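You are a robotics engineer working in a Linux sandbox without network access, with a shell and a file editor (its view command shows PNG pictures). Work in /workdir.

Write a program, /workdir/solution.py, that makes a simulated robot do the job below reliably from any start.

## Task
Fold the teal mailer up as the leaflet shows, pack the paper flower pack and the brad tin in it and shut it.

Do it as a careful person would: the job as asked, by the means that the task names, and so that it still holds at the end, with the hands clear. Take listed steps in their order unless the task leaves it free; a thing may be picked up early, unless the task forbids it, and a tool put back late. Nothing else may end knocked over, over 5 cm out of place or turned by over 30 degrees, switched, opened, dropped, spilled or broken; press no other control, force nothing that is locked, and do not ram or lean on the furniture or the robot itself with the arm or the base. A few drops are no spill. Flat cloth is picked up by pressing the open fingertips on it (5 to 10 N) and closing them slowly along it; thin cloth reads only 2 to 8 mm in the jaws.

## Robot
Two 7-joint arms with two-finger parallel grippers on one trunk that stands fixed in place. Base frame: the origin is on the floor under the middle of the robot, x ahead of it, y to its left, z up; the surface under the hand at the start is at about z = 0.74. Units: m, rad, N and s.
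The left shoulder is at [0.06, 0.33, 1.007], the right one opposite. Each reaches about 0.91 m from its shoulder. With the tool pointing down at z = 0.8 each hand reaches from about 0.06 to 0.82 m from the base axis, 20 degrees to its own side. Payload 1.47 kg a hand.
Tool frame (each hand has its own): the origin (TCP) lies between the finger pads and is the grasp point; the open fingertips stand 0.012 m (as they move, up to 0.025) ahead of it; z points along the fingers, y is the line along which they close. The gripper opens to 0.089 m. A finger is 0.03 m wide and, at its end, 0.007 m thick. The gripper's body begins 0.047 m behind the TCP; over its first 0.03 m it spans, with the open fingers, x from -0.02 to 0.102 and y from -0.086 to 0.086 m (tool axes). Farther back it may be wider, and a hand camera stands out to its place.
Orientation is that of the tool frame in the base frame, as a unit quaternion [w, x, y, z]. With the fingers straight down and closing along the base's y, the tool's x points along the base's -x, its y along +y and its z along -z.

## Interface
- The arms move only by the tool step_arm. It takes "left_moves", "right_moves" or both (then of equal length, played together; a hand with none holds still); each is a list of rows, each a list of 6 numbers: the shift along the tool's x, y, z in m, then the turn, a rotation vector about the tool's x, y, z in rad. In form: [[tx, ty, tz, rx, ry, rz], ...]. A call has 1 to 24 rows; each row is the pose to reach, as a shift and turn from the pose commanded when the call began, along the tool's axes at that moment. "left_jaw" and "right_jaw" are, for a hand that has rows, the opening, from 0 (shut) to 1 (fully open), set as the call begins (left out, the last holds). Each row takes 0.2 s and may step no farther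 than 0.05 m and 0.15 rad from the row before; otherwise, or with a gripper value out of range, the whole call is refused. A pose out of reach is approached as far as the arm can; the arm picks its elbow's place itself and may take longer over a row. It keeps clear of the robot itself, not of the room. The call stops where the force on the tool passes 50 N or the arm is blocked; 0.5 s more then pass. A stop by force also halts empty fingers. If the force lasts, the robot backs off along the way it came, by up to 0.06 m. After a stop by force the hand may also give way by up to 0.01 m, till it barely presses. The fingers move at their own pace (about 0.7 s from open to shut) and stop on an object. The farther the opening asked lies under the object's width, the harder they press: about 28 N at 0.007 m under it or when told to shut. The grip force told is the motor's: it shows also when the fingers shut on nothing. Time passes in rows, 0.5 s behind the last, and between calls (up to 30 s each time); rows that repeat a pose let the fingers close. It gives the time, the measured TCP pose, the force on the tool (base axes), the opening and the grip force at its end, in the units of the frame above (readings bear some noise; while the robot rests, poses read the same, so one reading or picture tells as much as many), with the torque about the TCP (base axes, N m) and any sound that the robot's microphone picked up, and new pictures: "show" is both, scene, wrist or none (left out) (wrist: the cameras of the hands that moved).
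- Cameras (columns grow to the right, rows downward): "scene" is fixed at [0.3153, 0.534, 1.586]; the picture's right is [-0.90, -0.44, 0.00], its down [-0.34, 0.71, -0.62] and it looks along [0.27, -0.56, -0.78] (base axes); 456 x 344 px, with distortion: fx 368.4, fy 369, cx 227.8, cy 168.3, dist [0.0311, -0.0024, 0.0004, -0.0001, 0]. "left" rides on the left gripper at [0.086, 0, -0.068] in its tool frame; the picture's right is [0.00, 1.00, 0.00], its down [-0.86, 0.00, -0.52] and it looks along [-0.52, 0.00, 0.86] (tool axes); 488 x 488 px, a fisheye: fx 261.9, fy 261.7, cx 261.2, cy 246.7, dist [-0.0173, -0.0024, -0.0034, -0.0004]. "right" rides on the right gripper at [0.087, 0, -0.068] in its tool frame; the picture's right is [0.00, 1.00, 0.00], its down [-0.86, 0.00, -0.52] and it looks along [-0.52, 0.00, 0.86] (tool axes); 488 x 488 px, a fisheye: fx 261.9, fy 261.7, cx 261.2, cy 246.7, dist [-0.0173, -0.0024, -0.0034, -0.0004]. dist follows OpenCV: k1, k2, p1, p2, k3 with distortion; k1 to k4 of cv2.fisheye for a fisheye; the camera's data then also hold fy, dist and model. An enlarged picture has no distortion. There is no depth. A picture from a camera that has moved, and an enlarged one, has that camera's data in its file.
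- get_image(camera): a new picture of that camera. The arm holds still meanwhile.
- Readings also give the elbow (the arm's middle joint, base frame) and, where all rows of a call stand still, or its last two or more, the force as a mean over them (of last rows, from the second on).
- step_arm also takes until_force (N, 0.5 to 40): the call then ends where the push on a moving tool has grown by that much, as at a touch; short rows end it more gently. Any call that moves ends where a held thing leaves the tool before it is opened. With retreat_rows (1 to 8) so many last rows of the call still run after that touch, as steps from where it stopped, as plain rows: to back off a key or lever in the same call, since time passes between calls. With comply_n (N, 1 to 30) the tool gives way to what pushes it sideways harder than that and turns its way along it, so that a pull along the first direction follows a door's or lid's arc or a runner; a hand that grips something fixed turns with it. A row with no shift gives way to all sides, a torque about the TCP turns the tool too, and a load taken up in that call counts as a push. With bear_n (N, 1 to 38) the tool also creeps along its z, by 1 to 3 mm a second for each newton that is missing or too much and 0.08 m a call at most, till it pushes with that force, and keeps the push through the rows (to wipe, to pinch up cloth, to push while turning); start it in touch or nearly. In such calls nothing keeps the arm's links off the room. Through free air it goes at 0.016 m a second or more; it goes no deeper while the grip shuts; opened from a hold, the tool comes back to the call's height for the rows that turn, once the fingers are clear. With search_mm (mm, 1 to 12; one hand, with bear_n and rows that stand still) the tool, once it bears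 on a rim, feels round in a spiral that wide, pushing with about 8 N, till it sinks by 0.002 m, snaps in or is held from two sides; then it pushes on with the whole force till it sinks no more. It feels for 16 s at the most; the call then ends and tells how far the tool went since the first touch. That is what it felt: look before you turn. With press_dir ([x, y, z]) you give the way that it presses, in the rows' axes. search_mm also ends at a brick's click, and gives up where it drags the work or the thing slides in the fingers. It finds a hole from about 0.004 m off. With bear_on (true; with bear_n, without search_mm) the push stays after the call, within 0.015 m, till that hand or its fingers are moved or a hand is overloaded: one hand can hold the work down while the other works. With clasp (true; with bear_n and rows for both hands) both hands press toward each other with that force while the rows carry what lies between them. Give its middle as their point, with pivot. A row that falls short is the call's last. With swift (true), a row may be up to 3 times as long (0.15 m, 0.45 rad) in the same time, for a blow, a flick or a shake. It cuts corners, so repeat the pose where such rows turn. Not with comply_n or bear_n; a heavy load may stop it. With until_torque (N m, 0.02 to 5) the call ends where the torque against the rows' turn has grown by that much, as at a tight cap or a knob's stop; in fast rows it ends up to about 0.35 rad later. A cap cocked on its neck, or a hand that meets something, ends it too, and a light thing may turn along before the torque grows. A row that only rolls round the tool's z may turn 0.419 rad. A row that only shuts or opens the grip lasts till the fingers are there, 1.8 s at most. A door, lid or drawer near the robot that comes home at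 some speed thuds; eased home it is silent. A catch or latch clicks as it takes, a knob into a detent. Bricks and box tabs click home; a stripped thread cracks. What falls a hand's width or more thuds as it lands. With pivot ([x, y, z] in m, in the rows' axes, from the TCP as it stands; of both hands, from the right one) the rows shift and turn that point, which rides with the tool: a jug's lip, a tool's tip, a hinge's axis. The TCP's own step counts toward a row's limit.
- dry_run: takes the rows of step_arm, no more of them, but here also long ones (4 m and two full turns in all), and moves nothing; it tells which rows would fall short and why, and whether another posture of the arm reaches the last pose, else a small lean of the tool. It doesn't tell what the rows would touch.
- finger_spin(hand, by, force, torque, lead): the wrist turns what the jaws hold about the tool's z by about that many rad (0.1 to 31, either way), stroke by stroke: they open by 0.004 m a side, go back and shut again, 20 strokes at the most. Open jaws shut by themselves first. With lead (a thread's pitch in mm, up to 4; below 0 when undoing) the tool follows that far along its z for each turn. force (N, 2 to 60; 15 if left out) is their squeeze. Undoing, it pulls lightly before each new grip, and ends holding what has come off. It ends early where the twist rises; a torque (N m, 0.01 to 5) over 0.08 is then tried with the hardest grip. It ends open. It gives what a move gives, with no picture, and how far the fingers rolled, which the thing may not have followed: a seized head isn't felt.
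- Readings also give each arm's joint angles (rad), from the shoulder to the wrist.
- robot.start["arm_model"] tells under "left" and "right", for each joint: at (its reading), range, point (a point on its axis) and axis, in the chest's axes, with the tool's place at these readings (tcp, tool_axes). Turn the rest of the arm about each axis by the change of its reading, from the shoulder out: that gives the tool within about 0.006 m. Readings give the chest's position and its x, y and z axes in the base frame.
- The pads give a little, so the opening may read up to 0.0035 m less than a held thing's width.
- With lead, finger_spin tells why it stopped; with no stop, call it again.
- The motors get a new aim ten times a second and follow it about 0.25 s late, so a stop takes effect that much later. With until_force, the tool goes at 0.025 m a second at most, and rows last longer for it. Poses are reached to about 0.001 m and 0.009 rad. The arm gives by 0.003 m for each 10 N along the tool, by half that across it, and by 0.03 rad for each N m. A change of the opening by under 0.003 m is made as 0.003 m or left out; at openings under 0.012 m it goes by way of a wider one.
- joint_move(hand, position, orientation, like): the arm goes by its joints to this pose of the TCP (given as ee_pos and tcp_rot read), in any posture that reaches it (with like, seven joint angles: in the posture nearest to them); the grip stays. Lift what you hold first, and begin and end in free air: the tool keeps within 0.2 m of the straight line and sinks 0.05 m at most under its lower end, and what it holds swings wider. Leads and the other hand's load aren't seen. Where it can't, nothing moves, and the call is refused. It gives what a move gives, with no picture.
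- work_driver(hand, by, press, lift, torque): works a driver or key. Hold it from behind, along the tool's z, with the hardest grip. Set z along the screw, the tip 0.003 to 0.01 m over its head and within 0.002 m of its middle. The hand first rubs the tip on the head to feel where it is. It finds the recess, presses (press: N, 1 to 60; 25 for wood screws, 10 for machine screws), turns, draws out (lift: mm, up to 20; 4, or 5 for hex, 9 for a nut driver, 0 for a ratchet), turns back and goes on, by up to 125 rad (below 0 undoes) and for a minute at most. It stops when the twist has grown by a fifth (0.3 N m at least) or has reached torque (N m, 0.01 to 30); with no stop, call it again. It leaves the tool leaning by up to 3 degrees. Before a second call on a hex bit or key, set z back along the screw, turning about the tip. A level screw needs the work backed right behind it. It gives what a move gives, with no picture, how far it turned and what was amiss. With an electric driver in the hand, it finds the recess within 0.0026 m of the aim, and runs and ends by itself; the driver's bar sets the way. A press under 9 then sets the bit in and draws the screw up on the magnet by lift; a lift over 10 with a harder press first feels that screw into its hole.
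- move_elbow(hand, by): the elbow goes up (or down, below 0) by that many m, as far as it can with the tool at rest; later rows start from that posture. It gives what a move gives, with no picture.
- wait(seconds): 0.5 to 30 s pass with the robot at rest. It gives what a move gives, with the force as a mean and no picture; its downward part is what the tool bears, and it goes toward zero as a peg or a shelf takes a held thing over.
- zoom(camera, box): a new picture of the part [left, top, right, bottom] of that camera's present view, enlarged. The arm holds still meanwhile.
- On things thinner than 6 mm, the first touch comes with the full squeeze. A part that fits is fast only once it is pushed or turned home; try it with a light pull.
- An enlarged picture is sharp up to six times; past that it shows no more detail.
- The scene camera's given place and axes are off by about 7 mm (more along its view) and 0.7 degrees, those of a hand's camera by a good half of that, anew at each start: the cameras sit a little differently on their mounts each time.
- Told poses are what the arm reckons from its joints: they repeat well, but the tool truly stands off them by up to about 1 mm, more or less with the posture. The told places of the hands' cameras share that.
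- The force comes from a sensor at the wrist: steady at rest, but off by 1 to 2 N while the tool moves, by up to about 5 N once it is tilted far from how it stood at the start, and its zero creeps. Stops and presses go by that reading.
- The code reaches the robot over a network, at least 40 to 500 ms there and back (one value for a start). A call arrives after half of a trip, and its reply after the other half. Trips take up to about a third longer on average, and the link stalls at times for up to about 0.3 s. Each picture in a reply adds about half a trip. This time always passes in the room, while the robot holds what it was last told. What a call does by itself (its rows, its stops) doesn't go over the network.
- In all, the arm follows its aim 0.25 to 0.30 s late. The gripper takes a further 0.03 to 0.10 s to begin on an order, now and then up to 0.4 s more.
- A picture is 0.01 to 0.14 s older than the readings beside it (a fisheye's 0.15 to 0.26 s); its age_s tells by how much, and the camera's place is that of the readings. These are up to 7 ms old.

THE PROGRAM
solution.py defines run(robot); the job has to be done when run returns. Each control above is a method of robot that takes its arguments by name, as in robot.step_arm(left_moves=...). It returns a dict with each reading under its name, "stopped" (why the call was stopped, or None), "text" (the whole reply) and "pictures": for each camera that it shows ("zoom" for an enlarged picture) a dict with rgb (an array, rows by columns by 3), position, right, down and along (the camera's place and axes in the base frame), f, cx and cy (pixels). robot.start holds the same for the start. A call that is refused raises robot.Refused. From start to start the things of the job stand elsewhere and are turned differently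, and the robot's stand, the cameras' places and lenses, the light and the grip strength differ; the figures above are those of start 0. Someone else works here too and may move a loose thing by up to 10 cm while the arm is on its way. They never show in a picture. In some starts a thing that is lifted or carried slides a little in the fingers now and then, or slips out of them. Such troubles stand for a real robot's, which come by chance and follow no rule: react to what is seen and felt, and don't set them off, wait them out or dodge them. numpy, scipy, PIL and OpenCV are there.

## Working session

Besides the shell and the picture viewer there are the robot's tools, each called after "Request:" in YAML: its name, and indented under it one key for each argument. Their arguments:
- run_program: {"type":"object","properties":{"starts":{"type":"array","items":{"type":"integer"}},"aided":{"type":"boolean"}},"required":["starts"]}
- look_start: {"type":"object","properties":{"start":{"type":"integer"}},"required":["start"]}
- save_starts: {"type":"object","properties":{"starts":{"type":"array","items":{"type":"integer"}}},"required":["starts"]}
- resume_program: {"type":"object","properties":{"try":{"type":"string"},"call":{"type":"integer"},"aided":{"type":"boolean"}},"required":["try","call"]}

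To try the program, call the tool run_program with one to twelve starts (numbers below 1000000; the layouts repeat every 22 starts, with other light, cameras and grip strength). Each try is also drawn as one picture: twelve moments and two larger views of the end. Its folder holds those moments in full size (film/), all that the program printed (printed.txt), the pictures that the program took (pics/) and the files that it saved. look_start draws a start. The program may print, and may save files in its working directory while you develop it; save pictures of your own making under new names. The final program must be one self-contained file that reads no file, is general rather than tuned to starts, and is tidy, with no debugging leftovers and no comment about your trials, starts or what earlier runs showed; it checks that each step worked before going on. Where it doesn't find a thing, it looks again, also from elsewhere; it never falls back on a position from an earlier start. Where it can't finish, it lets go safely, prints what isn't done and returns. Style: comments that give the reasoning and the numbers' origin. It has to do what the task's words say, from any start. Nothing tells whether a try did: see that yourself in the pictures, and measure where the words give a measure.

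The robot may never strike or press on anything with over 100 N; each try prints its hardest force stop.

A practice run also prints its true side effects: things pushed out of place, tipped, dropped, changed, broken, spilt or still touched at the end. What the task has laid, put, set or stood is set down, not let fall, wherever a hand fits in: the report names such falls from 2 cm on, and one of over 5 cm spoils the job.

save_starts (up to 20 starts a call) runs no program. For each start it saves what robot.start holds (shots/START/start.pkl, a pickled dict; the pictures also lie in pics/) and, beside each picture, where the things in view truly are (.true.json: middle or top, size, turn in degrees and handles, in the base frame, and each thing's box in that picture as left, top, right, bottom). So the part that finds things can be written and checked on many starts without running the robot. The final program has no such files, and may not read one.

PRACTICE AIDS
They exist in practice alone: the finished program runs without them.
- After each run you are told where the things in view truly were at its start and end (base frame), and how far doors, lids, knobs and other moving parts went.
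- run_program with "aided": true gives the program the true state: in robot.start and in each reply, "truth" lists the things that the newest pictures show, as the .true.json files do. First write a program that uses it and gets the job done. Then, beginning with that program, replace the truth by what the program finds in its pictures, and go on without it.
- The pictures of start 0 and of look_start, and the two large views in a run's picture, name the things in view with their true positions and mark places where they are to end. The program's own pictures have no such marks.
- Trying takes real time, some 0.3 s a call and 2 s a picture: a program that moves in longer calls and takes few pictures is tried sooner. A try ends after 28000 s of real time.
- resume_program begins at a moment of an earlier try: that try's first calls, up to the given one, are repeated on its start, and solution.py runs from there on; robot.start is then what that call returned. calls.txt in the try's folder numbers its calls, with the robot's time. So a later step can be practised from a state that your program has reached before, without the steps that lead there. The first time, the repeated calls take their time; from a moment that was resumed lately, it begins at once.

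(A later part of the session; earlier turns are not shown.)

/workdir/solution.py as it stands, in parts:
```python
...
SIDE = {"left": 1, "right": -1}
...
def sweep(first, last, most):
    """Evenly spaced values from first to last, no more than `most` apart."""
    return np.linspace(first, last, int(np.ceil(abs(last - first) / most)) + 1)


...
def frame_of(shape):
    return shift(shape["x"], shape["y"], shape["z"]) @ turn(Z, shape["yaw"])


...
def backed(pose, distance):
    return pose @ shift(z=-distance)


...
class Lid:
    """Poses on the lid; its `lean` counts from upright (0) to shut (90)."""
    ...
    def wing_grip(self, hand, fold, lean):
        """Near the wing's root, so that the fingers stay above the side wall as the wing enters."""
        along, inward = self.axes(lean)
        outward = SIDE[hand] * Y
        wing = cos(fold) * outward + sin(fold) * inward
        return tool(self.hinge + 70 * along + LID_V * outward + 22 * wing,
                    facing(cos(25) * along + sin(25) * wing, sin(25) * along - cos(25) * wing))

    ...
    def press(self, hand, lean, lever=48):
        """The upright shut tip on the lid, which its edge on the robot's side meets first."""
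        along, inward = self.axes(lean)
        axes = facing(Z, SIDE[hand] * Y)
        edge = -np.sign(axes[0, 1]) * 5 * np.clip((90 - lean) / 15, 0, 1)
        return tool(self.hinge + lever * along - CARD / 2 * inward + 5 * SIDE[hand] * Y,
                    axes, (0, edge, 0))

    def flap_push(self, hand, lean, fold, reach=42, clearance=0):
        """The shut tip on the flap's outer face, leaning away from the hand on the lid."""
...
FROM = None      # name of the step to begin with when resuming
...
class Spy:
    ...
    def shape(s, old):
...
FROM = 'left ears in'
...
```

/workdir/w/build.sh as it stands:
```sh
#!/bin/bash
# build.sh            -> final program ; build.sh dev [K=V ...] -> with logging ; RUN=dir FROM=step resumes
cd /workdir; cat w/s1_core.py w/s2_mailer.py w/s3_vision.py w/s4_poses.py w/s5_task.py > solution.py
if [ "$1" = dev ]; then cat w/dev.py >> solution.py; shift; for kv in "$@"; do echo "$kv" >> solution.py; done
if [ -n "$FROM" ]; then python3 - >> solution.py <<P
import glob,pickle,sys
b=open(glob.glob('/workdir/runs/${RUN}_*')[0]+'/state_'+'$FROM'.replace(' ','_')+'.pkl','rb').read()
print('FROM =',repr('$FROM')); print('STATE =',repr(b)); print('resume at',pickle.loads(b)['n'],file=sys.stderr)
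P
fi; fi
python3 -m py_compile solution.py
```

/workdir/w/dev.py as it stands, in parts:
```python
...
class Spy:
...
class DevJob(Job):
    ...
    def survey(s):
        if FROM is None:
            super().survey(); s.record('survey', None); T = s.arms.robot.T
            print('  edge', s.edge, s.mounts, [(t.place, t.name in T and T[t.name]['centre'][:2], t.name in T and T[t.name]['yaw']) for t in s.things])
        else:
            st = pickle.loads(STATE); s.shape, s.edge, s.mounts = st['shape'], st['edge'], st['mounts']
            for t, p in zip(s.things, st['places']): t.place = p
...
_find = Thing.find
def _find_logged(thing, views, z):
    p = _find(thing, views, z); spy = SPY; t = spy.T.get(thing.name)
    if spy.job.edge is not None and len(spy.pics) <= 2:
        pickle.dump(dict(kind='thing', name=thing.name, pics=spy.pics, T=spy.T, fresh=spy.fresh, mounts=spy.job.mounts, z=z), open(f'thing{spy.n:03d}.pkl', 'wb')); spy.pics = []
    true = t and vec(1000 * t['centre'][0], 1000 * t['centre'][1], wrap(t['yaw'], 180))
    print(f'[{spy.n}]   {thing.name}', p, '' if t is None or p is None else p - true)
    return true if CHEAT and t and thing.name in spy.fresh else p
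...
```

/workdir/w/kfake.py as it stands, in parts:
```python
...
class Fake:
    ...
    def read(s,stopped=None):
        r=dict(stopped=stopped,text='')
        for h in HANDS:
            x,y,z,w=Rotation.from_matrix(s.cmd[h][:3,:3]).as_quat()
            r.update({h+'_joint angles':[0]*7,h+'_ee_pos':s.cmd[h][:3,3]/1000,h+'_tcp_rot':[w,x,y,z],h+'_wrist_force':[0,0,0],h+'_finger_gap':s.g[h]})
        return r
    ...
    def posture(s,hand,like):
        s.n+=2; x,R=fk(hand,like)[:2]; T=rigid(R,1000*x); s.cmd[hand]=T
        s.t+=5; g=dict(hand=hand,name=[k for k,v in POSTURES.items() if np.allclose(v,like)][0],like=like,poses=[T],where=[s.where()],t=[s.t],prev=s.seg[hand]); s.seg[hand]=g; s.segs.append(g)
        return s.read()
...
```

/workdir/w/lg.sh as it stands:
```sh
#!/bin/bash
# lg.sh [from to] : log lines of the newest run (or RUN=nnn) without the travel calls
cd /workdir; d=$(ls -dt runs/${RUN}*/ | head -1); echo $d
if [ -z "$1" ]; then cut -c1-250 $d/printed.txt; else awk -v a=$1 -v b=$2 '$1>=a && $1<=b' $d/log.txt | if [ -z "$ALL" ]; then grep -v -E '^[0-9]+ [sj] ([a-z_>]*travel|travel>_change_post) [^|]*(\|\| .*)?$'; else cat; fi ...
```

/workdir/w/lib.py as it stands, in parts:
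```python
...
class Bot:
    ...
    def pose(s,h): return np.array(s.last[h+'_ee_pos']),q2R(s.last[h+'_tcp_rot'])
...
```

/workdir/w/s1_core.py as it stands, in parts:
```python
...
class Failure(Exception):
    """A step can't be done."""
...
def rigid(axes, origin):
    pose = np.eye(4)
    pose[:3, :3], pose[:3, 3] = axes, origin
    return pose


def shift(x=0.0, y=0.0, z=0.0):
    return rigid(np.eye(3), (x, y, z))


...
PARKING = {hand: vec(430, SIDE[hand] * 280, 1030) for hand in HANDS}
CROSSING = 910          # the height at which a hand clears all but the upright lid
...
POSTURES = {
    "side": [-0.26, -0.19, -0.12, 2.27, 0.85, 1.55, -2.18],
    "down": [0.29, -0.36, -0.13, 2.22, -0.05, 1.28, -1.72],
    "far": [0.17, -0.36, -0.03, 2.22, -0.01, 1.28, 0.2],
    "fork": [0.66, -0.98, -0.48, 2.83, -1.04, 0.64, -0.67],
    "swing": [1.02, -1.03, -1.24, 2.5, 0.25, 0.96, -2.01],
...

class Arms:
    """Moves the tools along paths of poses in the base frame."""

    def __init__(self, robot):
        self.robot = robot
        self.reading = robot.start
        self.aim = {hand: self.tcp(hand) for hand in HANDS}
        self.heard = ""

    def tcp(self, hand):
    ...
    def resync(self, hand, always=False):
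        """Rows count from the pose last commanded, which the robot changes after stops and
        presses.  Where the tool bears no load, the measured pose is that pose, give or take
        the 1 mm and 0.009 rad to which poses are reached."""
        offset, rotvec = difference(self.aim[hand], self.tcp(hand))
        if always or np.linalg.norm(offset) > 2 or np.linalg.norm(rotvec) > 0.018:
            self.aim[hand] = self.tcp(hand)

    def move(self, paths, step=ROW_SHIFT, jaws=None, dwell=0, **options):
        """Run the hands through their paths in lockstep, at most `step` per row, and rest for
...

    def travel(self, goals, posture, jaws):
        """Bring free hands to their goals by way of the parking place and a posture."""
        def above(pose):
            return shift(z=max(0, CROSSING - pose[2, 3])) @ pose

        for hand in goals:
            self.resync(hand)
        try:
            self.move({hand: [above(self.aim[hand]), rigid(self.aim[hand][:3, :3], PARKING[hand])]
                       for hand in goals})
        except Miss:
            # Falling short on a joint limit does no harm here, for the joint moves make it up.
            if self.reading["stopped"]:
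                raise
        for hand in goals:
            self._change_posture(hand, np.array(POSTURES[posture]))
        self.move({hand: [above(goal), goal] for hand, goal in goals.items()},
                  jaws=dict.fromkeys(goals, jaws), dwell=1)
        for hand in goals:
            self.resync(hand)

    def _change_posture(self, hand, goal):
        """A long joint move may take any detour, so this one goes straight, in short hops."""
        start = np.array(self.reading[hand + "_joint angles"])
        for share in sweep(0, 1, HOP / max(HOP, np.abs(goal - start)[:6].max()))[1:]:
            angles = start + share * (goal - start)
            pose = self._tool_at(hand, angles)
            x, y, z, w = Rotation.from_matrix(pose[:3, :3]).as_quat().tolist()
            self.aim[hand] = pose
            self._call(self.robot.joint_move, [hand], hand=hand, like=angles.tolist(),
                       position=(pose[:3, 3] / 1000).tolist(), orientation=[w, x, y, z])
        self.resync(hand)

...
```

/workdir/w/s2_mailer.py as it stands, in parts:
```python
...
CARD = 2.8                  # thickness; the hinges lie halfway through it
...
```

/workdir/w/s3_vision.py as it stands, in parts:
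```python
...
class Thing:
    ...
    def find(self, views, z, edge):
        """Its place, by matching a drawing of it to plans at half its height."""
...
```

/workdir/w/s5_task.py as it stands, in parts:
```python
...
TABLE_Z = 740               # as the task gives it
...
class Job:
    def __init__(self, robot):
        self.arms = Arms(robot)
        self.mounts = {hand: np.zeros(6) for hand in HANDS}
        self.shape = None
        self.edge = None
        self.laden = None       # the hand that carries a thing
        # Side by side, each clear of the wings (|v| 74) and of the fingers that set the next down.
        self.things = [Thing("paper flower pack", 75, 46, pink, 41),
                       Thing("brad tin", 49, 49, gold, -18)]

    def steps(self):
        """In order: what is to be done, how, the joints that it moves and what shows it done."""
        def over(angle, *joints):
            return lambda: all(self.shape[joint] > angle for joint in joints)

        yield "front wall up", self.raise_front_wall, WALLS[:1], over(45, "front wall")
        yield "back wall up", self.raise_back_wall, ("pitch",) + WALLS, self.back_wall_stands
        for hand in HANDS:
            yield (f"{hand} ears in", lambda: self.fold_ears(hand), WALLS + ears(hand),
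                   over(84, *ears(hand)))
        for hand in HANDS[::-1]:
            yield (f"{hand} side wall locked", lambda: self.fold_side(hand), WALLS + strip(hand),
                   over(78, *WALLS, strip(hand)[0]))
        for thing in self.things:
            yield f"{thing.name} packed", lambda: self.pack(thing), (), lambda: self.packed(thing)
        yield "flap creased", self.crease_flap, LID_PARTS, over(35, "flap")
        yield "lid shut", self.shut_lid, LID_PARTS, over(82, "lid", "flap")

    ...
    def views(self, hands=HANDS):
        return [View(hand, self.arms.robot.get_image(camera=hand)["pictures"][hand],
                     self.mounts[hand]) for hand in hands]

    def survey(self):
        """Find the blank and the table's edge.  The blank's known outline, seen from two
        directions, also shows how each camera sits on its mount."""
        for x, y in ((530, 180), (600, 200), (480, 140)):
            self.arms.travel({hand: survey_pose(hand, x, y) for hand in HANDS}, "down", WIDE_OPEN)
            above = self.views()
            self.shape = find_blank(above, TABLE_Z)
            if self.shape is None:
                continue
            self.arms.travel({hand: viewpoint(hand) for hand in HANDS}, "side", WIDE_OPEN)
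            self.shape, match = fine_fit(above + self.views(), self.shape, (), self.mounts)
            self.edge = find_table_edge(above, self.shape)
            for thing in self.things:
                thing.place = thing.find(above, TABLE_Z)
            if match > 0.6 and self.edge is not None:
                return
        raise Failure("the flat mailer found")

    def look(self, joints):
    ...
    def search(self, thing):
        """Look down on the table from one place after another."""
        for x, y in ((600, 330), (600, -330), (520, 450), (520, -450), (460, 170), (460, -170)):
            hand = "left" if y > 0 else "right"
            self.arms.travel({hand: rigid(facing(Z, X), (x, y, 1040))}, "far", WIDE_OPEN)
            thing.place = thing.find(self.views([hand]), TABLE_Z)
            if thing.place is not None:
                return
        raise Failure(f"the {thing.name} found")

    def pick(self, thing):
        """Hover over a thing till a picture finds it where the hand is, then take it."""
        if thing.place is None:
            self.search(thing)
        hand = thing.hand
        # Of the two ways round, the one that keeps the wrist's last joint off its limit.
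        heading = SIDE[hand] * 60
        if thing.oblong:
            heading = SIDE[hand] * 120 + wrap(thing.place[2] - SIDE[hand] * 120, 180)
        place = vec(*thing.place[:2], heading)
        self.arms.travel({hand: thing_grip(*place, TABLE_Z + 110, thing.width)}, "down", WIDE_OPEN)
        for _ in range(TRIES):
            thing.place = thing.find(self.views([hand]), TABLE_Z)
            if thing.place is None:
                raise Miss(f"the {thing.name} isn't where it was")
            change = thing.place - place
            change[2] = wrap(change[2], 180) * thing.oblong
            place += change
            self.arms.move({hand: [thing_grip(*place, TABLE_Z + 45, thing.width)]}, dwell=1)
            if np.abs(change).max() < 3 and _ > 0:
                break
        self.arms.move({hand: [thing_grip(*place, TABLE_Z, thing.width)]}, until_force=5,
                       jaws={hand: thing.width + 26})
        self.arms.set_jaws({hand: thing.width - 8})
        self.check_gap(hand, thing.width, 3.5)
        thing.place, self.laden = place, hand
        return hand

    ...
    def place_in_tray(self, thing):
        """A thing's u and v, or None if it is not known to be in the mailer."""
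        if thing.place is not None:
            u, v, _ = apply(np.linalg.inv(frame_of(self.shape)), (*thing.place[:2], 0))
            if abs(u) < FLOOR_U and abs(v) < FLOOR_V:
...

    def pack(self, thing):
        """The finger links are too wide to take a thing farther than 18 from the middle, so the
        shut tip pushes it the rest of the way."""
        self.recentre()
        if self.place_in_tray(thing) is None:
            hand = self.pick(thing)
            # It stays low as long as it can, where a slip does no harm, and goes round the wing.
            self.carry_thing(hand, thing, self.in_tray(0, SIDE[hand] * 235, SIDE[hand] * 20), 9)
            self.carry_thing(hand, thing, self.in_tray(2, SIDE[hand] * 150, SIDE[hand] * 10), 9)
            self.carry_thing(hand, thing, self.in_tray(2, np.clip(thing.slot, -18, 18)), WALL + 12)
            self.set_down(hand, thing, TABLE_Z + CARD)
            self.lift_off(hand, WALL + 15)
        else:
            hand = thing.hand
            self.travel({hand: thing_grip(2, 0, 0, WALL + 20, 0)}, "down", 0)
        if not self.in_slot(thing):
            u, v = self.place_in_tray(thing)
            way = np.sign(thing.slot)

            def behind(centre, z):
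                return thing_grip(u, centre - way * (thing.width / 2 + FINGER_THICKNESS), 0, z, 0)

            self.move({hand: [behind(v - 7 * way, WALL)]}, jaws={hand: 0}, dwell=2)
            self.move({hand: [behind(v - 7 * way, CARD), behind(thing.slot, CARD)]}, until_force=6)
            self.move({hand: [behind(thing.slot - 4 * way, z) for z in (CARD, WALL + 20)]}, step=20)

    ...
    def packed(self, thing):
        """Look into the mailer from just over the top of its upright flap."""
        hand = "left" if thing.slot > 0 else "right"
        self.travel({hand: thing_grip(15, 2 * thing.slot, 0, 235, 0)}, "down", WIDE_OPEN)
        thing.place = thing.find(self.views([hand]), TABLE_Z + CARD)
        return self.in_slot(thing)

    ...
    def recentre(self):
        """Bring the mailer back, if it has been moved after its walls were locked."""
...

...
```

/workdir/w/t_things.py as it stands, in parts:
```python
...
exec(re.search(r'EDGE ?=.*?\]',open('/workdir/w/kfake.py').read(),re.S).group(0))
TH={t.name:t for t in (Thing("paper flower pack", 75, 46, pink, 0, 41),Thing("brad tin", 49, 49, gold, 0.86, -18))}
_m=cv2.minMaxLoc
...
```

```bash
cd /workdir && python3 - <<'E'
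s=open('w/s5_task.py').read()
s=s.replace('pink, 41)','pink, 0, 41)').replace('gold, -18)','gold, 0.86, -18)')
s=s.replace("""            for thing in self.things:
                thing.place = thing.find(above, TABLE_Z)
            if match > 0.6 and self.edge is not None:
                return""","""            if match > 0.6 and self.edge is not None:
                for thing in self.things:
                    thing.place = thing.find(above, TABLE_Z, self.edge)
                return""")
s=s.replace("thing.find(self.views([hand]), TABLE_Z)","thing.find(self.views([hand]), TABLE_Z, self.edge)")
s=s.replace("""        thing.place = thing.find(self.views([hand]), TABLE_Z + CARD)
""","""        thing.place = thing.find(self.views([hand]), TABLE_Z + CARD, self.edge)
        self.arms.park([hand])
""")
s=s.replace("""TABLE_Z, self.edge)
            if thing.place is not None:
                return
        raise Failure(f"the {thing.name} found")""","""TABLE_Z, self.edge)
            self.arms.park([hand])
            if thing.place is not None:
                return
        raise Failure(f"the {thing.name} found")""")
s=s.replace("""        if thing.place is None:
            self.search(thing)
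        hand = thing.hand
        # Of the two""","""        hand = thing.hand
        # Of the two""")
s=s.replace("""        self.recentre()
        if self.place_in_tray(thing) is None:""","""        self.recentre()
        if thing.place is None:
            self.search(thing)
        if self.place_in_tray(thing) is None:""")
open('w/s5_task.py','w').write(s)
s=open('w/s1_core.py').read()
a=s.index("    def travel("); b=s.index("    def _change_posture(")
s=s[:a]+'''    def park(self, hands):
        """Lift free hands clear of the work and take them aside."""
        for hand in hands:
            self.resync(hand)
        try:
            self.move({hand: [above(self.aim[hand]), rigid(self.aim[hand][:3, :3], PARKING[hand])]
                       for hand in hands})
        except Miss:
            # Falling short on a joint limit does no harm here, for joint moves make it up.
            if self.reading["stopped"]:
                raise

    def travel(self, goals, posture, jaws):
        """Bring free hands to their goals by way of the parking place and a posture."""
        self.park(goals)
        for hand in goals:
            self._change_posture(hand, np.array(POSTURES[posture]))
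        self.move({hand: [above(goal), goal] for hand, goal in goals.items()},
                  jaws=dict.fromkeys(goals, jaws), dwell=1)
        for hand in goals:
            self.resync(hand)

'''+s[b:]
s=s.replace('''class Arms:
''','''def above(pose):
    return shift(z=max(0, CROSSING - pose[2, 3])) @ pose


class Arms:
''')
open('w/s1_core.py','w').write(s)
d=open('w/dev.py').read()
d=d.replace("def _find_logged(thing, views, z):\n    p = _find(thing, views, z)","def _find_logged(thing, views, z, edge):\n    p = _find(thing, views, z, edge)").replace("if spy.job.edge is not None and len(spy.pics) <= 2:","if len(spy.pics) <= 2:")
d=d.replace("p - true)","(p - true) * (1, 1, thing.oblong))")
open('w/dev.py','w').write(d)
E
sed -i 's/(\[a-z_>\]\*travel|travel>_change_post)/([a-z_>]*travel|travel>_change_post|[a-z_]*>park)/' w/lg.sh; grep -n "^35[0-9] \|^40[0-5] " runs/051_start9/calls.txt | cut -c1-100 | tail -8; head -3 runs/051_start9/calls.txt | cut -c1-200; RUN=051 FROM='paper flower pack packed' w/build.sh dev "TRIES=2" "CHEAT=False"
```

```text
358:358 653.5 s get_image
359:359 655.0 s step_arm
400:400 735.3 s step_arm
401:401 736.5 s step_arm
402:402 738.0 s step_arm
403:403 741.3 s step_arm
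404:404 742.7 s joint_move
405:405 744.1 s joint_move
1 2.2 s step_arm
2 4.5 s joint_move
3 6.1 s joint_moveresume at 210
```

```bash
cd /workdir && sed -n 350,355p runs/051_start9/calls.txt
```

```text
350 642.7 s joint_move
351 644.4 s step_arm
352 644.6 s get_image
353 644.8 s get_image
354 647.5 s step_arm
355 648.9 s joint_move
```

Request:
resume_program:
  try: "051_start9"
  call: 353
  aided: true

```text
start 9: the program ran to its end; ended at 921 s after 146 calls; force stops 1, the hardest at 58 N; side effects: none; picture: runs/052_start9/film.png
truly, at the start (base frame, m): teal mailer middle [0.598, 0.081, 0.741], turned -57.0 degrees; paper flower pack middle [0.664, 0.335, 0.749], turned -37.0 degrees; teal mailer inside top [0.601, 0.083, 0.743], turned -57.0 degrees; brad tin middle [0.628, -0.219, 0.749], turned -178.0 degrees; teal mailer left inner wall middle [0.497, 0.237, 0.741], turned to 0.0 degrees (shut 90.0, open 0.0); teal mailer left wall top middle [0.515, 0.209, 0.741], turned to 0.0 degrees (shut 90.0, open 0.0); teal mailer left back ear middle [0.608, 0.217, 0.741], turned to 0.0 degrees (shut 90.0, open 0.0); teal mailer left outer wall middle [0.533, 0.181, 0.741], turned to -0.0 degrees (shut 90.0, open 0.0); teal mailer left lid wing middle [0.684, 0.255, 0.741], turned to 0.0 degrees (shut 90.0, open 0.0); teal mailer right front ear middle [0.587, -0.055, 0.741], turned to -0.0 degrees (shut 90.0, open 0.0); teal mailer left front ear middle [0.469, 0.127, 0.741], turned to -0.0 degrees (shut 90.0, open 0.0); teal mailer front wall middle [0.527, 0.035, 0.741], turned to 0.0 degrees (shut 90.0, open 0.0); teal mailer back wall middle [0.668, 0.126, 0.741], turned to -0.0 degrees (shut 90.0, open 0.0); teal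 mailer lid middle [0.737, 0.171, 0.741], turned to -0.0 degrees (shut 90.0, open 0.0); teal mailer tuck flap middle [0.804, 0.214, 0.741], turned to -0.0 degrees (shut 90.0, open 0.0); teal mailer right outer wall middle [0.662, -0.019, 0.741], turned to -0.0 degrees (shut 90.0, open 0.0)
truly, at the end (base frame, m): teal mailer middle [0.49, 0.001, 0.741], turned -90.0 degrees; teal mailer left wall top middle [0.49, 0.086, 0.803], turned to 81.8 degrees (shut 90.0, open 0.0); teal mailer left outer wall middle [0.49, 0.089, 0.772], turned to 89.6 degrees (shut 90.0, open 0.0); teal mailer left lid wing middle [0.486, 0.078, 0.804], turned to 88.4 degrees (shut 90.0, open 0.0); teal mailer tuck flap middle [0.422, 0.001, 0.84], turned to 38.4 degrees (shut 90.0, open 0.0); teal mailer front wall middle [0.437, 0.001, 0.772], turned to 89.9 degrees (shut 90.0, open 0.0); teal mailer lid middle [0.495, 0.001, 0.824], turned to 64.0 degrees (shut 90.0, open 0.0); teal mailer back wall middle [0.543, 0.0, 0.772], turned to 91.3 degrees (shut 90.0, open 0.0); teal mailer right wall top middle [0.49, -0.085, 0.803], turned to 82.1 degrees (shut 90.0, open 0.0); teal mailer right lid wing middle [0.485, -0.077, 0.804], turned to 88.4 degrees (shut 90.0, open 0.0); teal mailer right outer wall middle [0.49, -0.088, 0.772], turned to 89.6 degrees (shut 90.0, open 0.0)
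truly, parts that move: teal mailer left inner wall turns from 90 (shut) to 0 (open) degrees: 0 at the start, 0 to 109.7 on the way, 97.5 at the end; teal mailer left wall top turns from 90 (shut) to 0 (open) degrees: 0 at the start, 0 to 99.1 on the way, 81.8 at the end; teal mailer left back ear turns from 90 (shut) to 0 (open) degrees: 0 at the start, 0 to 172 on the way, 89.5 at the end; teal mailer left outer wall turns from 90 (shut) to 0 (open) degrees: -0 at the start, -0 to 90.4 on the way, 89.6 at the end; teal mailer left lid wing turns from 90 (shut) to 0 (open) degrees: 0 at the start, -0.6 to 91.6 on the way, 88.4 at the end; teal mailer right front ear turns from 90 (shut) to 0 (open) degrees: -0 at the start, -0 to 172 on the way, 89.5 at the end; teal mailer left front ear turns from 90 (shut) to 0 (open) degrees: -0 at the start, -0.2 to 172 on the way, 89.5 at the end; teal mailer front wall turns from 90 (shut) to 0 (open) degrees: 0 at the start, 0 to 90.4 on the way, 89.9 at the end
[0] == paper flower pack packed
[5]   paper flower pack [648.4 337.5  60. ] [-0.6 -0.5  0. ]
[7]   paper flower pack [648.5 337.4  60. ] [-0.5 -0.6  0. ]
[27] look x=506(+0.5) y=0(+0.5) yaw=0(-0.0)
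[32]   paper flower pack [510.3  48.9  -2. ] [-0.7  1.9 -2. ]
[33] == brad tin packed
[38]   brad tin [ 628.7 -237.3    0. ] [ 0.7  0.7 -0. ]
[40]   brad tin [ 628.5 -236.9    0. ] [ 0.5  1.1 -0. ]
[58] look x=506(+0.5) y=0(+0.3) yaw=0(-0.1)
[63]   brad tin [506.9 -15.9   0. ] [-1.1  2.1 -0. ]
[64] == flap creased
[89] look x=505(+0.5) y=0(+0.7) yaw=0(+0.1) lid=0(+0.0?) flap=48(+0.8) LW=-0(+0.7) RW=0(+0.1)
[89] == lid shut
[132] look x=490(-0.7) y=1(+0.3) yaw=0(-0.3) lid=64(+0.2) flap=38(+0.7) LW=88(+1.6) RW=88(+1.6)
lid shut: left hand out of reach, approached as far as the arm can: row 17 (row 17: the arm would meet the robot's body; short by 0.02 m and 0.0 rad)
[144] look x=490(-0.7) y=1(+0.3) yaw=0(-0.3) lid=64(+0.2) flap=38(+0.7) LW=88(+1.6) RW=88(+1.6)
Not done: stopped (left hand): the force on the tool passed its limit at 58 N (the readings are from after the stop); the commanded pose is now the measured one
```

```bash
cd /workdir && W=230 w/lg.sh 64 146 | sed -E 's/ (RIW|LIW|RWT|LWT|RFE|LFE|RBE|LBE|ROW|LOW)=[0-9]+//g'
```

```text
runs/052_start9/
69 s crease_flap>pinch L[50.5 99.1 132.8] F[-0.4 0. -0.6] g29.6 e1.0 || M(506,0,0,t0) lid=2 BW=89 FW=90
70 s pinch>set_jaws L[50.7 99.6 132.5] F[-0.1 0.6 -0.4] g2.9 e1.1 || M(505,0,1,t0) lid=2 BW=89 FW=90
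76 s crease_flap>pinch R[51.3 -49.7 194.2] F[-1. 0.4 -0.2] g29.6 e0.6 || M(505,0,1,t0) lid=1 BW=89
77 s pinch>set_jaws R[51. -49.8 194.3] F[-1.6 0.5 -0.2] g2.9 e0.4 || M(505,0,0,t0) lid=1 BW=89
78 s crease_flap R[28.6 -50.2 183.1] F[-0.1 0.5 0.6] g2.9 e0.4 || M(505,0,0,t0) flap=52 lid=1
79 s unpinch>set_jaws R[28.5 -50.3 183.1] F[-0.8 0.8 -0.2] g24.0 e0.4 || M(505,0,0,t0) flap=48 lid=1
80 s crease_flap>unpinch R[4.5 -113.5 201.2] F[-0.8 0.9 0.1] g24.0 e0.7 || M(505,0,0,t0) flap=48 lid=1 BW=90
81 s unpinch>set_jaws L[51.1 99.6 132.6] F[-0.1 0.3 -0.4] g24.0 e0.7 || M(505,0,0,t0) flap=48 lid=2 BW=90
82 s crease_flap>unpinch L[50.6 129.3 196.2] F[-0.1 0.4 -0.3] g24.0 e0.8 || M(505,0,0,t0) flap=48 lid=2
94 s shut_lid>pinch L[50.7 99. 131.8] F[0.1 0.2 -0.7] g29.6 e0.8 || M(505,0,0,t0) flap=48 lid=2 BW=90 FW=90
95 s pinch>set_jaws L[50.9 99.2 132.] F[0.3 0.3 -0.6] g2.9 e0.6 || M(505,0,1,t0) flap=48 lid=2 BW=90 FW=90
100 s shut_lid>pinch R[51.1 -99.1 132.3] F[-0.7 0.5 0.5] g29.6 e0.3 || M(505,0,1,t0) flap=48 lid=1
101 s pinch>set_jaws R[51.2 -99. 132.4] F[-0.7 0.5 0.5] g2.9 e0.2 || M(504,0,1,t0) flap=48 lid=1
102 s shut_lid L[-4.2 76.2 110.5] F[0.3 0.1 4.1] g3.2 e2.6 R[-3.9 -76.2 110.] F[0.8 -1.2 6.1] g3.2 e2.4 || M(505,0,1,t0) LW=92 RW=92 flap=48 lid=32
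103 s shut_lid L[-16. 77.5 88.5] F[0.9 0.3 4.1] g2.9 e2.5 R[-16.4 -76.8 87.9] F[1.6 -0.1 4.9] g2.9 e2.1 || M(506,1,1,t0) LW=88 RW=88 flap=48 lid=52
104 s shut_lid>leave_wing R[-17.5 -80.7 85.7] F[0.5 -0.1 2.1] g22.1 e0.6 || M(506,1,1,t0) LW=88 RW=88 flap=48 lid=52
105 s shut_lid>leave_wing R[-58.8 -128.6 163.7] F[0.5 -0.2 2.] g22.1 e0.8 || M(506,1,1,t0) LW=88 RW=88 flap=48 lid=52 BW=91 FW=90
114 s shut_lid R[19. -5. 92.8] F[-0.3 0.2 3.8] g0.0 e2.4 || M(505,0,1,t0) LW=88 RW=88 flap=48 lid=52 BW=91 FW=90
115 s shut_lid>leave_wing L[-17.4 81.2 85.4] F[0. -0.4 0.] g22.1 e0.7 || M(505,0,1,t0) LW=88 RW=88 flap=48 lid=52 BW=91 FW=90
116 s shut_lid>leave_wing L[-59.2 128.5 164.2] F[-0.3 0.2 -0.4] g22.1 e1.1 || M(504,0,1,t0) LW=88 RW=88 flap=48 lid=52 BW=91 FW=90
117 s shut_lid L[-81.9 10.5 140.8] F[0.1 -0.2 -0.1] g0.0 e0.7 || M(502,0,0,t0) LW=88 RW=88 flap=48 lid=51 BW=91 FW=90
118 s shut_lid L[-51.9 11. 68.8] F[-2.2 0.9 -0.2] g0.0 e1.1 R[13.8 -5.2 81.] F[2. 0.4 4.] g0.0 e2.8 || M(519,1,0,t0) LW=89 RW=89 flap=73 lid=72 BW=91 FW=90
119 s shut_lid L[-81.8 130.1 131.3] F[0. -0.1 -0.1] g0.0 e1.1 || M(518,0,0,t0) LW=89 RW=89 flap=48 lid=74 BW=91 FW=90
120 s shut_lid R[7.8 -4.9 70.3] F[0.9 0.4 4.3] g0.0 e1.7 || M(516,0,0,t0) LW=89 RW=89 flap=48 lid=82 BW=91 FW=90
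121 s shut_lid R[-35.5 -4.2 66.9] F[-3. -0.8 9.9] g0.0 e5.2 || M(490,1,0,t0) LW=89 RW=89 flap=39 lid=86 BW=91 FW=90
122 s shut_lid>lift_off R[-35.5 -4.9 121.7] F[-0.5 0. 0.8] g0.0 e0.2 || M(490,1,0,t0) LW=88 RW=88 flap=38 lid=64 BW=91 FW=90
136 s pinch>travel L[-79.2 76.5 124.4] F[0. -0.4 -0.3] g29.6 e52.5 | left hand out of reach, approached as far as the arm can: row 17 (row 17: the arm would meet the robot's body; short by 0.02 m and 0.0 rad) || M(490,1,0,t0) LW=8
137 s unpinch>set_jaws L[-79.5 76.8 124.8] F[0.2 -0.1 -0.4] g43.5 e0.6 || M(490,1,0,t0) LW=88 RW=88 flap=38 lid=64 BW=91 FW=90
138 s let_go>unpinch L[-150.2 77.1 125.1] F[-0.1 -0.1 -0.4] g43.5 e1.5 || M(490,1,0,t0) LW=88 RW=88 flap=38 lid=64 FW=90
139 s unpinch>set_jaws R[21.6 -201.1 189.8] F[-1.1 0.1 -0.1] g88.8 e0.3 || M(490,1,0,t0) LW=88 RW=88 flap=38 lid=64 FW=90
140 s let_go>unpinch R[21.8 -263.2 222.4] F[-0.9 0.8 -0.4] g88.8 e0.6 || M(490,1,0,t0) LW=88 RW=88 flap=38 lid=64 BW=91 FW=90
141 s travel>park L[-103.4 158.8 218.2] F[0.2 -0.3 -0.3] g43.5 e155.1 R[-17.9 -261.6 250.7] F[-0.8 0.4 0.] g88.8 e48.5 | left hand out of reach, approached as far as the arm can: row 5 (row 5: the arm would meet the robot's body; 
144 j travel>_change_post L[-66.9 224. -12.5] F[-2.5 -0.3 4.7] g52.8 e31.0 q[1.2, 0.32, -0.48, 2.74, 1.13, -0.24, -0.51] | stopped (left hand): the force on the tool passed its limit at 58 N (the readings are from after the stop);
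145 s unpinch>set_jaws L[-67. 223.7 -12.2] F[0.9 0. -0.2] g66.4 e0.3 || M(490,1,0,t0) LW=88 RW=88 flap=38 lid=64 BW=91 FW=90
146 s let_go>unpinch L[-93.7 217. 51.] F[0.4 0.2 -0.2] g66.4 e1.5 || M(490,1,0,t0) LW=88 RW=88 flap=38 lid=64 BW=91 FW=90
```

View /workdir/runs/052_start9/film.png

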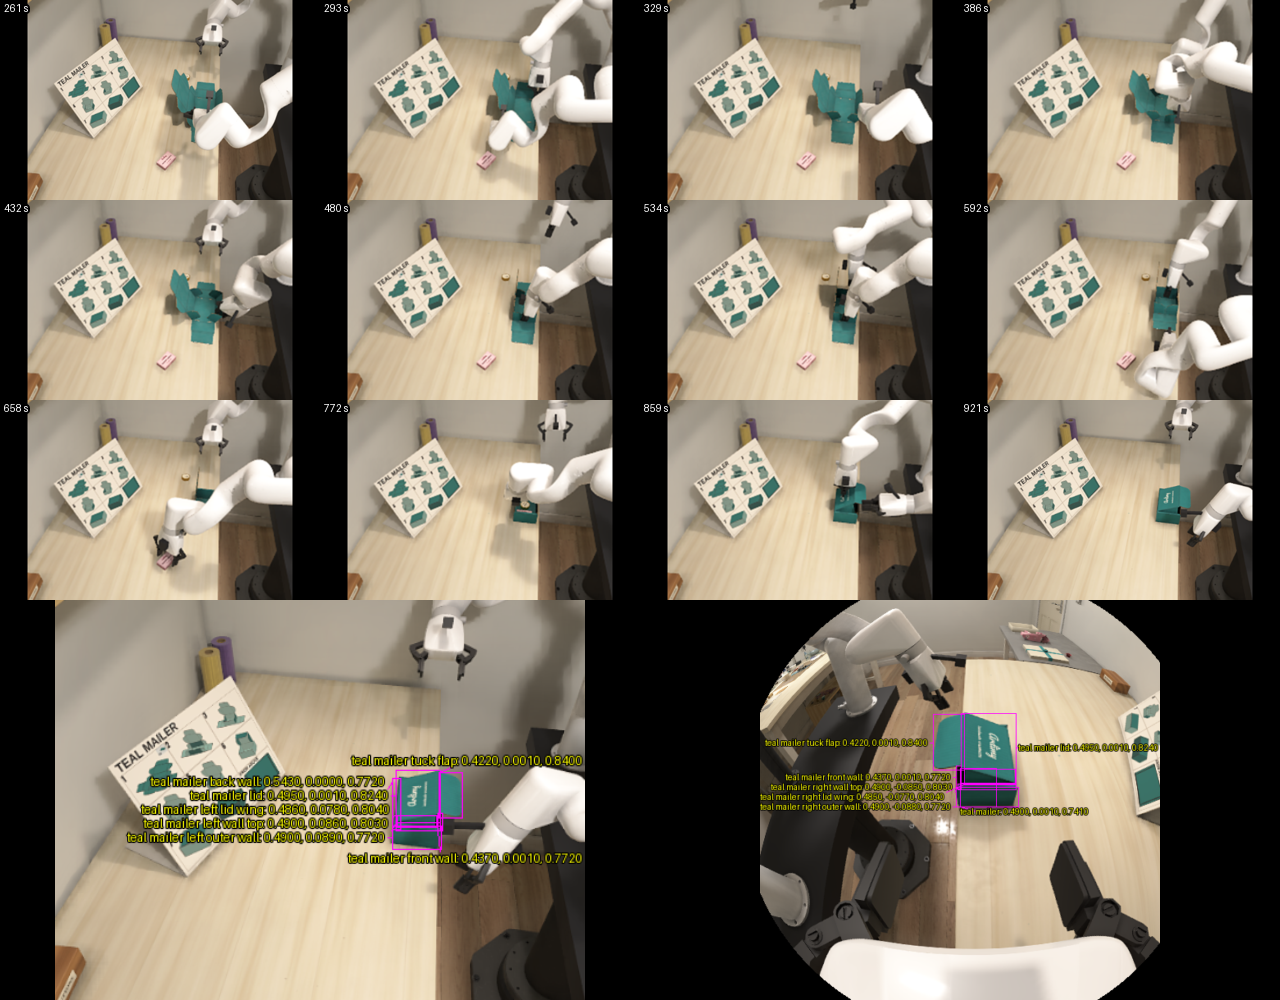

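```bash
cd /workdir && cat w/f_shut.py | head -50; cat > w/p1.py <<'E'

def probe(job):
    lid = Lid(job.shape)
    tuck = ([(56, fold, 42) for fold in sweep(50, 112, 8)] + [(60, 112, 40), (66, 110, 32), (72, 105, 23)])
    for stage in tuck:
        job.move({"left": [lid.flap_push("left", *stage)], "right": [lid.press("right", stage[0])]}, step=5)
E
cat >> w/dev.py <<'E'


def run_probe(robot):
    global SPY
    SPY = Spy(robot); job = SPY.job = DevJob(SPY); job.survey()
    try: probe(job)
    except (Failure, Miss) as trouble: print(f"Not done: {trouble}")
E
RUN=052 FROM='lid shut' w/build.sh dev "CHEAT=False" "run=run_probe"; cat w/p1.py >> solution.py; sed -n 468,472p runs/052_start9/calls.txt
```

```text
def shut(b):
    P=lambda h,back,out,z=0: shift(b,wingpose(b,h,88,48,back),0,SG[h]*out,z)
    def letgo(h):
        b.go(**{h:[P(h,0,3)]*2},jaw={h:22/88.8}); b.rep('open',*LN)
        b.go(**{h:[P(h,42,3),P(h,42,50),P(h,42,50,70)]},step=.012); b.pic(h); b.rep('out',*LN)
    h,o='right','left'
    b.go(left=[P(o,0,0)],right=[P(h,0,0)]); b.sync(h)
    letgo(h); b.sync(h)
    go2(b,h,presser(b,h,48,up=30),Q_PRESS,0); b.pic(h,'a'); b.rep('over',*LN)
    b.go(right=[presser(b,h,48)],step=.005); b.rep('on',*LN)
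    letgo(o); b.sync(o)
    b.go(left=[pusher(b,o,48,50,off=30)],jaw={o:0}); b.pic(o,'b'); b.rep('over',*LN)
    for path in (((48,50),(48,70)),((48,80),(48,90)),((48,100),(48,112)),((52,112),(56,112)),((60,112,40),(66,110,32))):
        b.go(left=[pusher(b,o,*a) for a in path],right=[presser(b,h,a[0]) for a in path],step=.005); b.rep(path[-1],*LN)
    b.pic(o,'c'); b.snap('f',0,0,80,.15)
    b.go(left=[pusher(b,o,66,110,32,off=30),shift(b,pusher(b,o,66,110,32,off=30),0,120,60)],step=.02); b.pic(o); b.rep('off',*LN)
    b.go(right=[presser(b,h,l) for l in (72,78,84)],step=.003); b.rep(84,*LN)
    b.go(right=[presser(b,h,90,up=15),presser(b,h,90,88,up=15),presser(b,h,90,88,up=-2)],step=.004); b.rep(90,*LN)
    b.go(right=[presser(b,h,90,88,up=80)],step=.02); b.r.wait(seconds=5); b.pic(h,'d'); b.rep('end',*LN); b.snap('g',0,0,50,.15)
468 855.4 s step_arm
469 859.0 s step_arm
470 862.3 s step_arm
471 867.8 s step_arm
472 870.2 s step_armresume at 89
```

Request:
resume_program:
  try: "052_start9"
  call: 470
  aided: true

```text
start 9: the program ran to its end; ended at 881 s after 12 calls; force stops 0; side effects: mailer lid is still touched; mailer flap is still touched; picture: runs/053_start9/film.png
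truly, at the start (base frame, m): teal mailer middle [0.598, 0.081, 0.741], turned -57.0 degrees; paper flower pack middle [0.664, 0.335, 0.749], turned -37.0 degrees; teal mailer inside top [0.601, 0.083, 0.743], turned -57.0 degrees; brad tin middle [0.628, -0.219, 0.749], turned -178.0 degrees; teal mailer left inner wall middle [0.497, 0.237, 0.741], turned to 0.0 degrees (shut 90.0, open 0.0); teal mailer left wall top middle [0.515, 0.209, 0.741], turned to 0.0 degrees (shut 90.0, open 0.0); teal mailer left back ear middle [0.608, 0.217, 0.741], turned to 0.0 degrees (shut 90.0, open 0.0); teal mailer left outer wall middle [0.533, 0.181, 0.741], turned to -0.0 degrees (shut 90.0, open 0.0); teal mailer left lid wing middle [0.684, 0.255, 0.741], turned to 0.0 degrees (shut 90.0, open 0.0); teal mailer right front ear middle [0.587, -0.055, 0.741], turned to -0.0 degrees (shut 90.0, open 0.0); teal mailer left front ear middle [0.469, 0.127, 0.741], turned to -0.0 degrees (shut 90.0, open 0.0); teal mailer front wall middle [0.527, 0.035, 0.741], turned to 0.0 degrees (shut 90.0, open 0.0); teal mailer back wall middle [0.668, 0.126, 0.741], turned to -0.0 degrees (shut 90.0, open 0.0); teal mailer lid middle [0.737, 0.171, 0.741], turned to -0.0 degrees (shut 90.0, open 0.0); teal mailer tuck flap middle [0.804, 0.214, 0.741], turned to -0.0 degrees (shut 90.0, open 0.0); teal mailer right outer wall middle [0.662, -0.019, 0.741], turned to -0.0 degrees (shut 90.0, open 0.0)
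truly, at the end (base frame, m): teal mailer middle [0.527, -0.002, 0.741], turned -90.0 degrees; teal mailer inside top [0.531, -0.002, 0.743], turned -90.0 degrees; teal mailer tuck flap middle [0.456, -0.002, 0.809], turned to 48.8 degrees (shut 90.0, open 0.0); teal mailer lid middle [0.529, -0.002, 0.814], turned to 76.3 degrees (shut 90.0, open 0.0); teal mailer front wall middle [0.474, -0.002, 0.772], turned to 89.8 degrees (shut 90.0, open 0.0); teal mailer right lid wing middle [0.523, -0.08, 0.792], turned to 88.7 degrees (shut 90.0, open 0.0); teal mailer right wall top middle [0.527, -0.087, 0.803], turned to 82.1 degrees (shut 90.0, open 0.0); teal mailer back wall middle [0.58, -0.002, 0.772], turned to 91.3 degrees (shut 90.0, open 0.0); teal mailer left lid wing middle [0.524, 0.075, 0.792], turned to 88.7 degrees (shut 90.0, open 0.0); teal mailer left wall top middle [0.528, 0.083, 0.803], turned to 84.0 degrees (shut 90.0, open 0.0); teal mailer right inner wall middle [0.527, -0.083, 0.773], turned to 97.2 degrees (shut 90.0, open 0.0); teal mailer right outer wall middle [0.527, -0.091, 0.772], turned to 89.6 degrees (shut 90.0, open 0.0); teal mailer left outer wall middle [0.528, 0.086, 0.772], turned to 89.6 degrees (shut 90.0, open 0.0)
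truly, parts that move: teal mailer left inner wall turns from 90 (shut) to 0 (open) degrees: 0 at the start, 0 to 97.7 on the way, 95.2 at the end; teal mailer left wall top turns from 90 (shut) to 0 (open) degrees: 0 at the start, 0 to 84.2 on the way, 84 at the end; teal mailer left back ear turns from 90 (shut) to 0 (open) degrees: 0 at the start, 0 to 89.5 on the way, 89.5 at the end; teal mailer left outer wall turns from 90 (shut) to 0 (open) degrees: -0 at the start, -0 to 89.6 on the way, 89.6 at the end; teal mailer left lid wing turns from 90 (shut) to 0 (open) degrees: 0 at the start, -0.6 to 88.7 on the way, 88.7 at the end; teal mailer right front ear turns from 90 (shut) to 0 (open) degrees: -0 at the start, -0 to -0 on the way, -0 at the end; teal mailer left front ear turns from 90 (shut) to 0 (open) degrees: -0 at the start, -0 to -0 on the way, -0 at the end; teal mailer front wall turns from 90 (shut) to 0 (open) degrees: 0 at the start, 0 to 89.8 on the way, 89.8 at the end
```

```bash
cd /workdir && W=230 w/lg.sh 0 146 | sed -E 's/ (RIW|LIW|RWT|LWT|RFE|LFE|RBE|LBE|ROW|LOW)=[0-9]+//g'
```

```text
runs/053_start9/
1 s run_probe>probe L[-72.7 9.5 112.3] F[-0.1 0.3 0.2] g0.0 e0.7 R[18.7 -5. 90.2] F[0.3 0.1 4.6] g0.0 e0.3 || M(505,-1,2,t0) lid=54 flap=52 RW=88 BW=91 LW=88 FW=90
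2 s run_probe>probe L[-71.8 9.9 106.8] F[-0.3 -0.5 0.8] g0.0 e0.4 R[18.6 -5. 89.7] F[0.2 0.4 3.7] g0.0 e0.7 || M(505,-1,2,t0) lid=55 flap=57 RW=88 BW=91 LW=88 FW=90
3 s run_probe>probe L[-69.5 9.9 101.2] F[-0.7 -0.5 0.3] g0.0 e0.6 R[18.4 -5.2 89.4] F[0.8 0.6 3.7] g0.0 e1.1 || M(505,-1,2,t0) lid=55 flap=64 RW=88 BW=91 LW=88 FW=90
4 s run_probe>probe L[-67.2 10.1 96.4] F[-1.4 -0.9 0.7] g0.0 e0.6 R[18.2 -5.2 89.1] F[0.5 0.8 3.2] g0.0 e1.4 || M(505,-1,2,t0) lid=56 flap=70 RW=88 BW=91 LW=88 FW=90
5 s run_probe>probe L[-63.9 9.9 91.7] F[-1.1 -0.5 1.5] g0.0 e0.6 R[17.5 -3.7 89.2] F[-0.2 -0.1 1.6] g0.0 e2.0 || M(506,-1,1,t0) lid=57 flap=75 RW=88 BW=91 LW=88 FW=90
6 s run_probe>probe L[-60.2 9.5 87.6] F[-0.7 0.8 1.] g0.0 e0.9 R[18.2 -4.4 89.] F[-0.1 0.9 2.4] g0.0 e1.5 || M(511,-2,0,t0) lid=59 flap=74 RW=88 BW=91 LW=88 FW=90
7 s run_probe>probe L[-55.7 9.9 84.1] F[-1.4 0. 0.7] g0.0 e0.9 R[18.3 -4.7 89.1] F[-0.1 0. 2.] g0.0 e1.3 || M(515,-2,0,t0) lid=61 flap=75 RW=88 BW=91 LW=88 FW=90
8 s run_probe>probe L[-50.8 10.7 81.1] F[-1.3 0. 0.7] g0.0 e1.2 R[18.3 -4.5 89.4] F[0.2 0.3 2.2] g0.0 e1.1 || M(521,-2,0,t0) lid=64 flap=73 RW=88 BW=91 LW=88 FW=90
9 s run_probe>probe L[-45.4 9.9 78.1] F[-1.2 0. 0.9] g0.0 e0.7 R[18.1 -4.5 89.3] F[-0.6 0. 2.7] g0.0 e1.3 || M(528,-2,0,t0) lid=66 flap=69 RW=88 BW=91 LW=88 FW=90
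10 s run_probe>probe L[-46.1 10.2 73.3] F[-1.2 -0.1 0.8] g0.0 e0.8 R[16.4 -4.5 86.7] F[0.7 0.6 2.4] g0.0 e1.0 || M(528,-2,0,t0) lid=69 flap=69 RW=88 BW=91 LW=88 FW=90
11 s run_probe>probe L[-48. 9.7 70.6] F[-1.1 -0.2 -0.3] g0.0 e0.6 R[13.9 -5.2 81.8] F[1.2 -0.6 3.4] g0.0 e1.5 || M(528,-2,0,t0) lid=73 flap=58 RW=89 BW=91 LW=89 FW=90
12 s run_probe>probe L[-50.5 9.6 69.2] F[0.4 0. -0.3] g0.0 e0.8 R[12. -4.4 78.2] F[0.2 -0.2 3.6] g0.0 e0.7 || M(527,-2,0,t0) lid=76 flap=49 RW=89 BW=91 LW=89 FW=90
```

```bash
cd /workdir && cat > w/p1.py <<'E'

def probe(job):
    self = job; lid = Lid(job.shape); job.shape['x'] += DX; job.shape['z'] += DZ
    self.move({"right": [shift(z=15) @ lid.press("right", PL, LEVER), lid.press("right", PL, LEVER)]}, step=5)
    job.shape['x'] -= DX; job.shape['z'] -= DZ
    hand = 'left'; self.arms.aim[hand] = frame_of(self.shape) @ lid.wing_grip(hand, 88, 54)
    beside = shift(y=3 * SIDE[hand]) @ lid.wing_grip(hand, 88, 54)
    away = shift(y=47 * SIDE[hand]) @ backed(beside, 42)
    self.move({hand: [beside]}, jaws={hand: 22}, dwell=1)
    self.move({hand: [backed(beside, 42), away, shift(z=70) @ away]}, step=12)
    self.arms.resync("left"); job.shape['x'] += DX; job.shape['z'] += DZ
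    self.move({"left": [lid.flap_push("left", *TUCK[0][:3], clearance=30)]}, jaws={"left": 0})
    for stage in TUCK:
        job.move({"left": [lid.flap_push("left", *stage[:3])], "right": [lid.press("right", stage[3], LEVER)]}, step=5)
E
cat > w/pr.sh <<'E'
#!/bin/bash
# pr.sh probe.py K=V...  (RUN, FROM in env)
cd /workdir; p=$1; shift; w/build.sh dev "CHEAT=False" "run=run_probe" "$@"; cat $p >> solution.py
E
chmod +x w/pr.sh; RUN=052 FROM='lid shut' w/pr.sh w/p1.py DX=0 DZ=0 LEVER=32 PL=58 "TUCK=[(52,50,50,58),(51,66,47,58),(50,82,44,58),(49,98,41,58),(49,114,38,58),(54,114,38,62),(60,112,38,66),(66,110,32,72),(72,105,23,77)]"
```

```text
resume at 89
```

Request:
resume_program:
  try: "052_start9"
  call: 466
  aided: true

```text
start 9: the program ran to its end; ended at 875 s after 13 calls; force stops 0; side effects: mailer lid is still touched; picture: runs/054_start9/film.png
truly, at the start (base frame, m): teal mailer middle [0.598, 0.081, 0.741], turned -57.0 degrees; paper flower pack middle [0.664, 0.335, 0.749], turned -37.0 degrees; teal mailer inside top [0.601, 0.083, 0.743], turned -57.0 degrees; brad tin middle [0.628, -0.219, 0.749], turned -178.0 degrees; teal mailer left inner wall middle [0.497, 0.237, 0.741], turned to 0.0 degrees (shut 90.0, open 0.0); teal mailer left wall top middle [0.515, 0.209, 0.741], turned to 0.0 degrees (shut 90.0, open 0.0); teal mailer left back ear middle [0.608, 0.217, 0.741], turned to 0.0 degrees (shut 90.0, open 0.0); teal mailer left outer wall middle [0.533, 0.181, 0.741], turned to -0.0 degrees (shut 90.0, open 0.0); teal mailer left lid wing middle [0.684, 0.255, 0.741], turned to 0.0 degrees (shut 90.0, open 0.0); teal mailer right front ear middle [0.587, -0.055, 0.741], turned to -0.0 degrees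 (shut 90.0, open 0.0); teal mailer left front ear middle [0.469, 0.127, 0.741], turned to -0.0 degrees (shut 90.0, open 0.0); teal mailer front wall middle [0.527, 0.035, 0.741], turned to 0.0 degrees (shut 90.0, open 0.0); teal mailer back wall middle [0.668, 0.126, 0.741], turned to -0.0 degrees (shut 90.0, open 0.0); teal mailer lid middle [0.737, 0.171, 0.741], turned to -0.0 degrees (shut 90.0, open 0.0); teal mailer tuck flap middle [0.804, 0.214, 0.741], turned to -0.0 degrees (shut 90.0, open 0.0); teal mailer right outer wall middle [0.662, -0.019, 0.741], turned to -0.0 degrees (shut 90.0, open 0.0)
truly, at the end (base frame, m): teal mailer middle [0.507, 0.0, 0.741], turned -90.0 degrees; teal mailer inside top [0.511, 0.0, 0.743], turned -90.0 degrees; teal mailer tuck flap middle [0.461, 0.0, 0.817], turned to 105.0 degrees (shut 90.0, open 0.0); teal mailer lid middle [0.512, 0.0, 0.823], turned to 65.5 degrees (shut 90.0, open 0.0); teal mailer front wall middle [0.454, 0.0, 0.772], turned to 89.7 degrees (shut 90.0, open 0.0); teal mailer back wall middle [0.56, 0.0, 0.772], turned to 91.1 degrees (shut 90.0, open 0.0); teal mailer right lid wing middle [0.502, -0.078, 0.803], turned to 88.4 degrees (shut 90.0, open 0.0); teal mailer right wall top middle [0.507, -0.085, 0.803], turned to 82.1 degrees (shut 90.0, open 0.0); teal mailer left lid wing middle [0.503, 0.077, 0.803], turned to 88.4 degrees (shut 90.0, open 0.0); teal mailer left wall top middle [0.508, 0.085, 0.803], turned to 81.8 degrees (shut 90.0, open 0.0); teal mailer right inner wall middle [0.507, -0.082, 0.773], turned to 97.1 degrees (shut 90.0, open 0.0); teal mailer right outer wall middle [0.507, -0.089, 0.772], turned to 89.6 degrees (shut 90.0, open 0.0); teal mailer left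 outer wall middle [0.508, 0.088, 0.772], turned to 89.6 degrees (shut 90.0, open 0.0)
truly, parts that move: teal mailer left inner wall turns from 90 (shut) to 0 (open) degrees: 0 at the start, 0 to 97.7 on the way, 97.5 at the end; teal mailer left wall top turns from 90 (shut) to 0 (open) degrees: 0 at the start, 0 to 81.8 on the way, 81.8 at the end; teal mailer left back ear turns from 90 (shut) to 0 (open) degrees: 0 at the start, 0 to 89.5 on the way, 89.5 at the end; teal mailer left outer wall turns from 90 (shut) to 0 (open) degrees: -0 at the start, -0 to 89.6 on the way, 89.6 at the end; teal mailer left lid wing turns from 90 (shut) to 0 (open) degrees: 0 at the start, -0.4 to 92.2 on the way, 88.4 at the end; teal mailer right front ear turns from 90 (shut) to 0 (open) degrees: -0 at the start, -0 to -0 on the way, -0 at the end; teal mailer left front ear turns from 90 (shut) to 0 (open) degrees: -0 at the start, -0 to -0 on the way, -0 at the end; teal mailer front wall turns from 90 (shut) to 0 (open) degrees: 0 at the start, 0 to 89.8 on the way, 89.7 at the end
```

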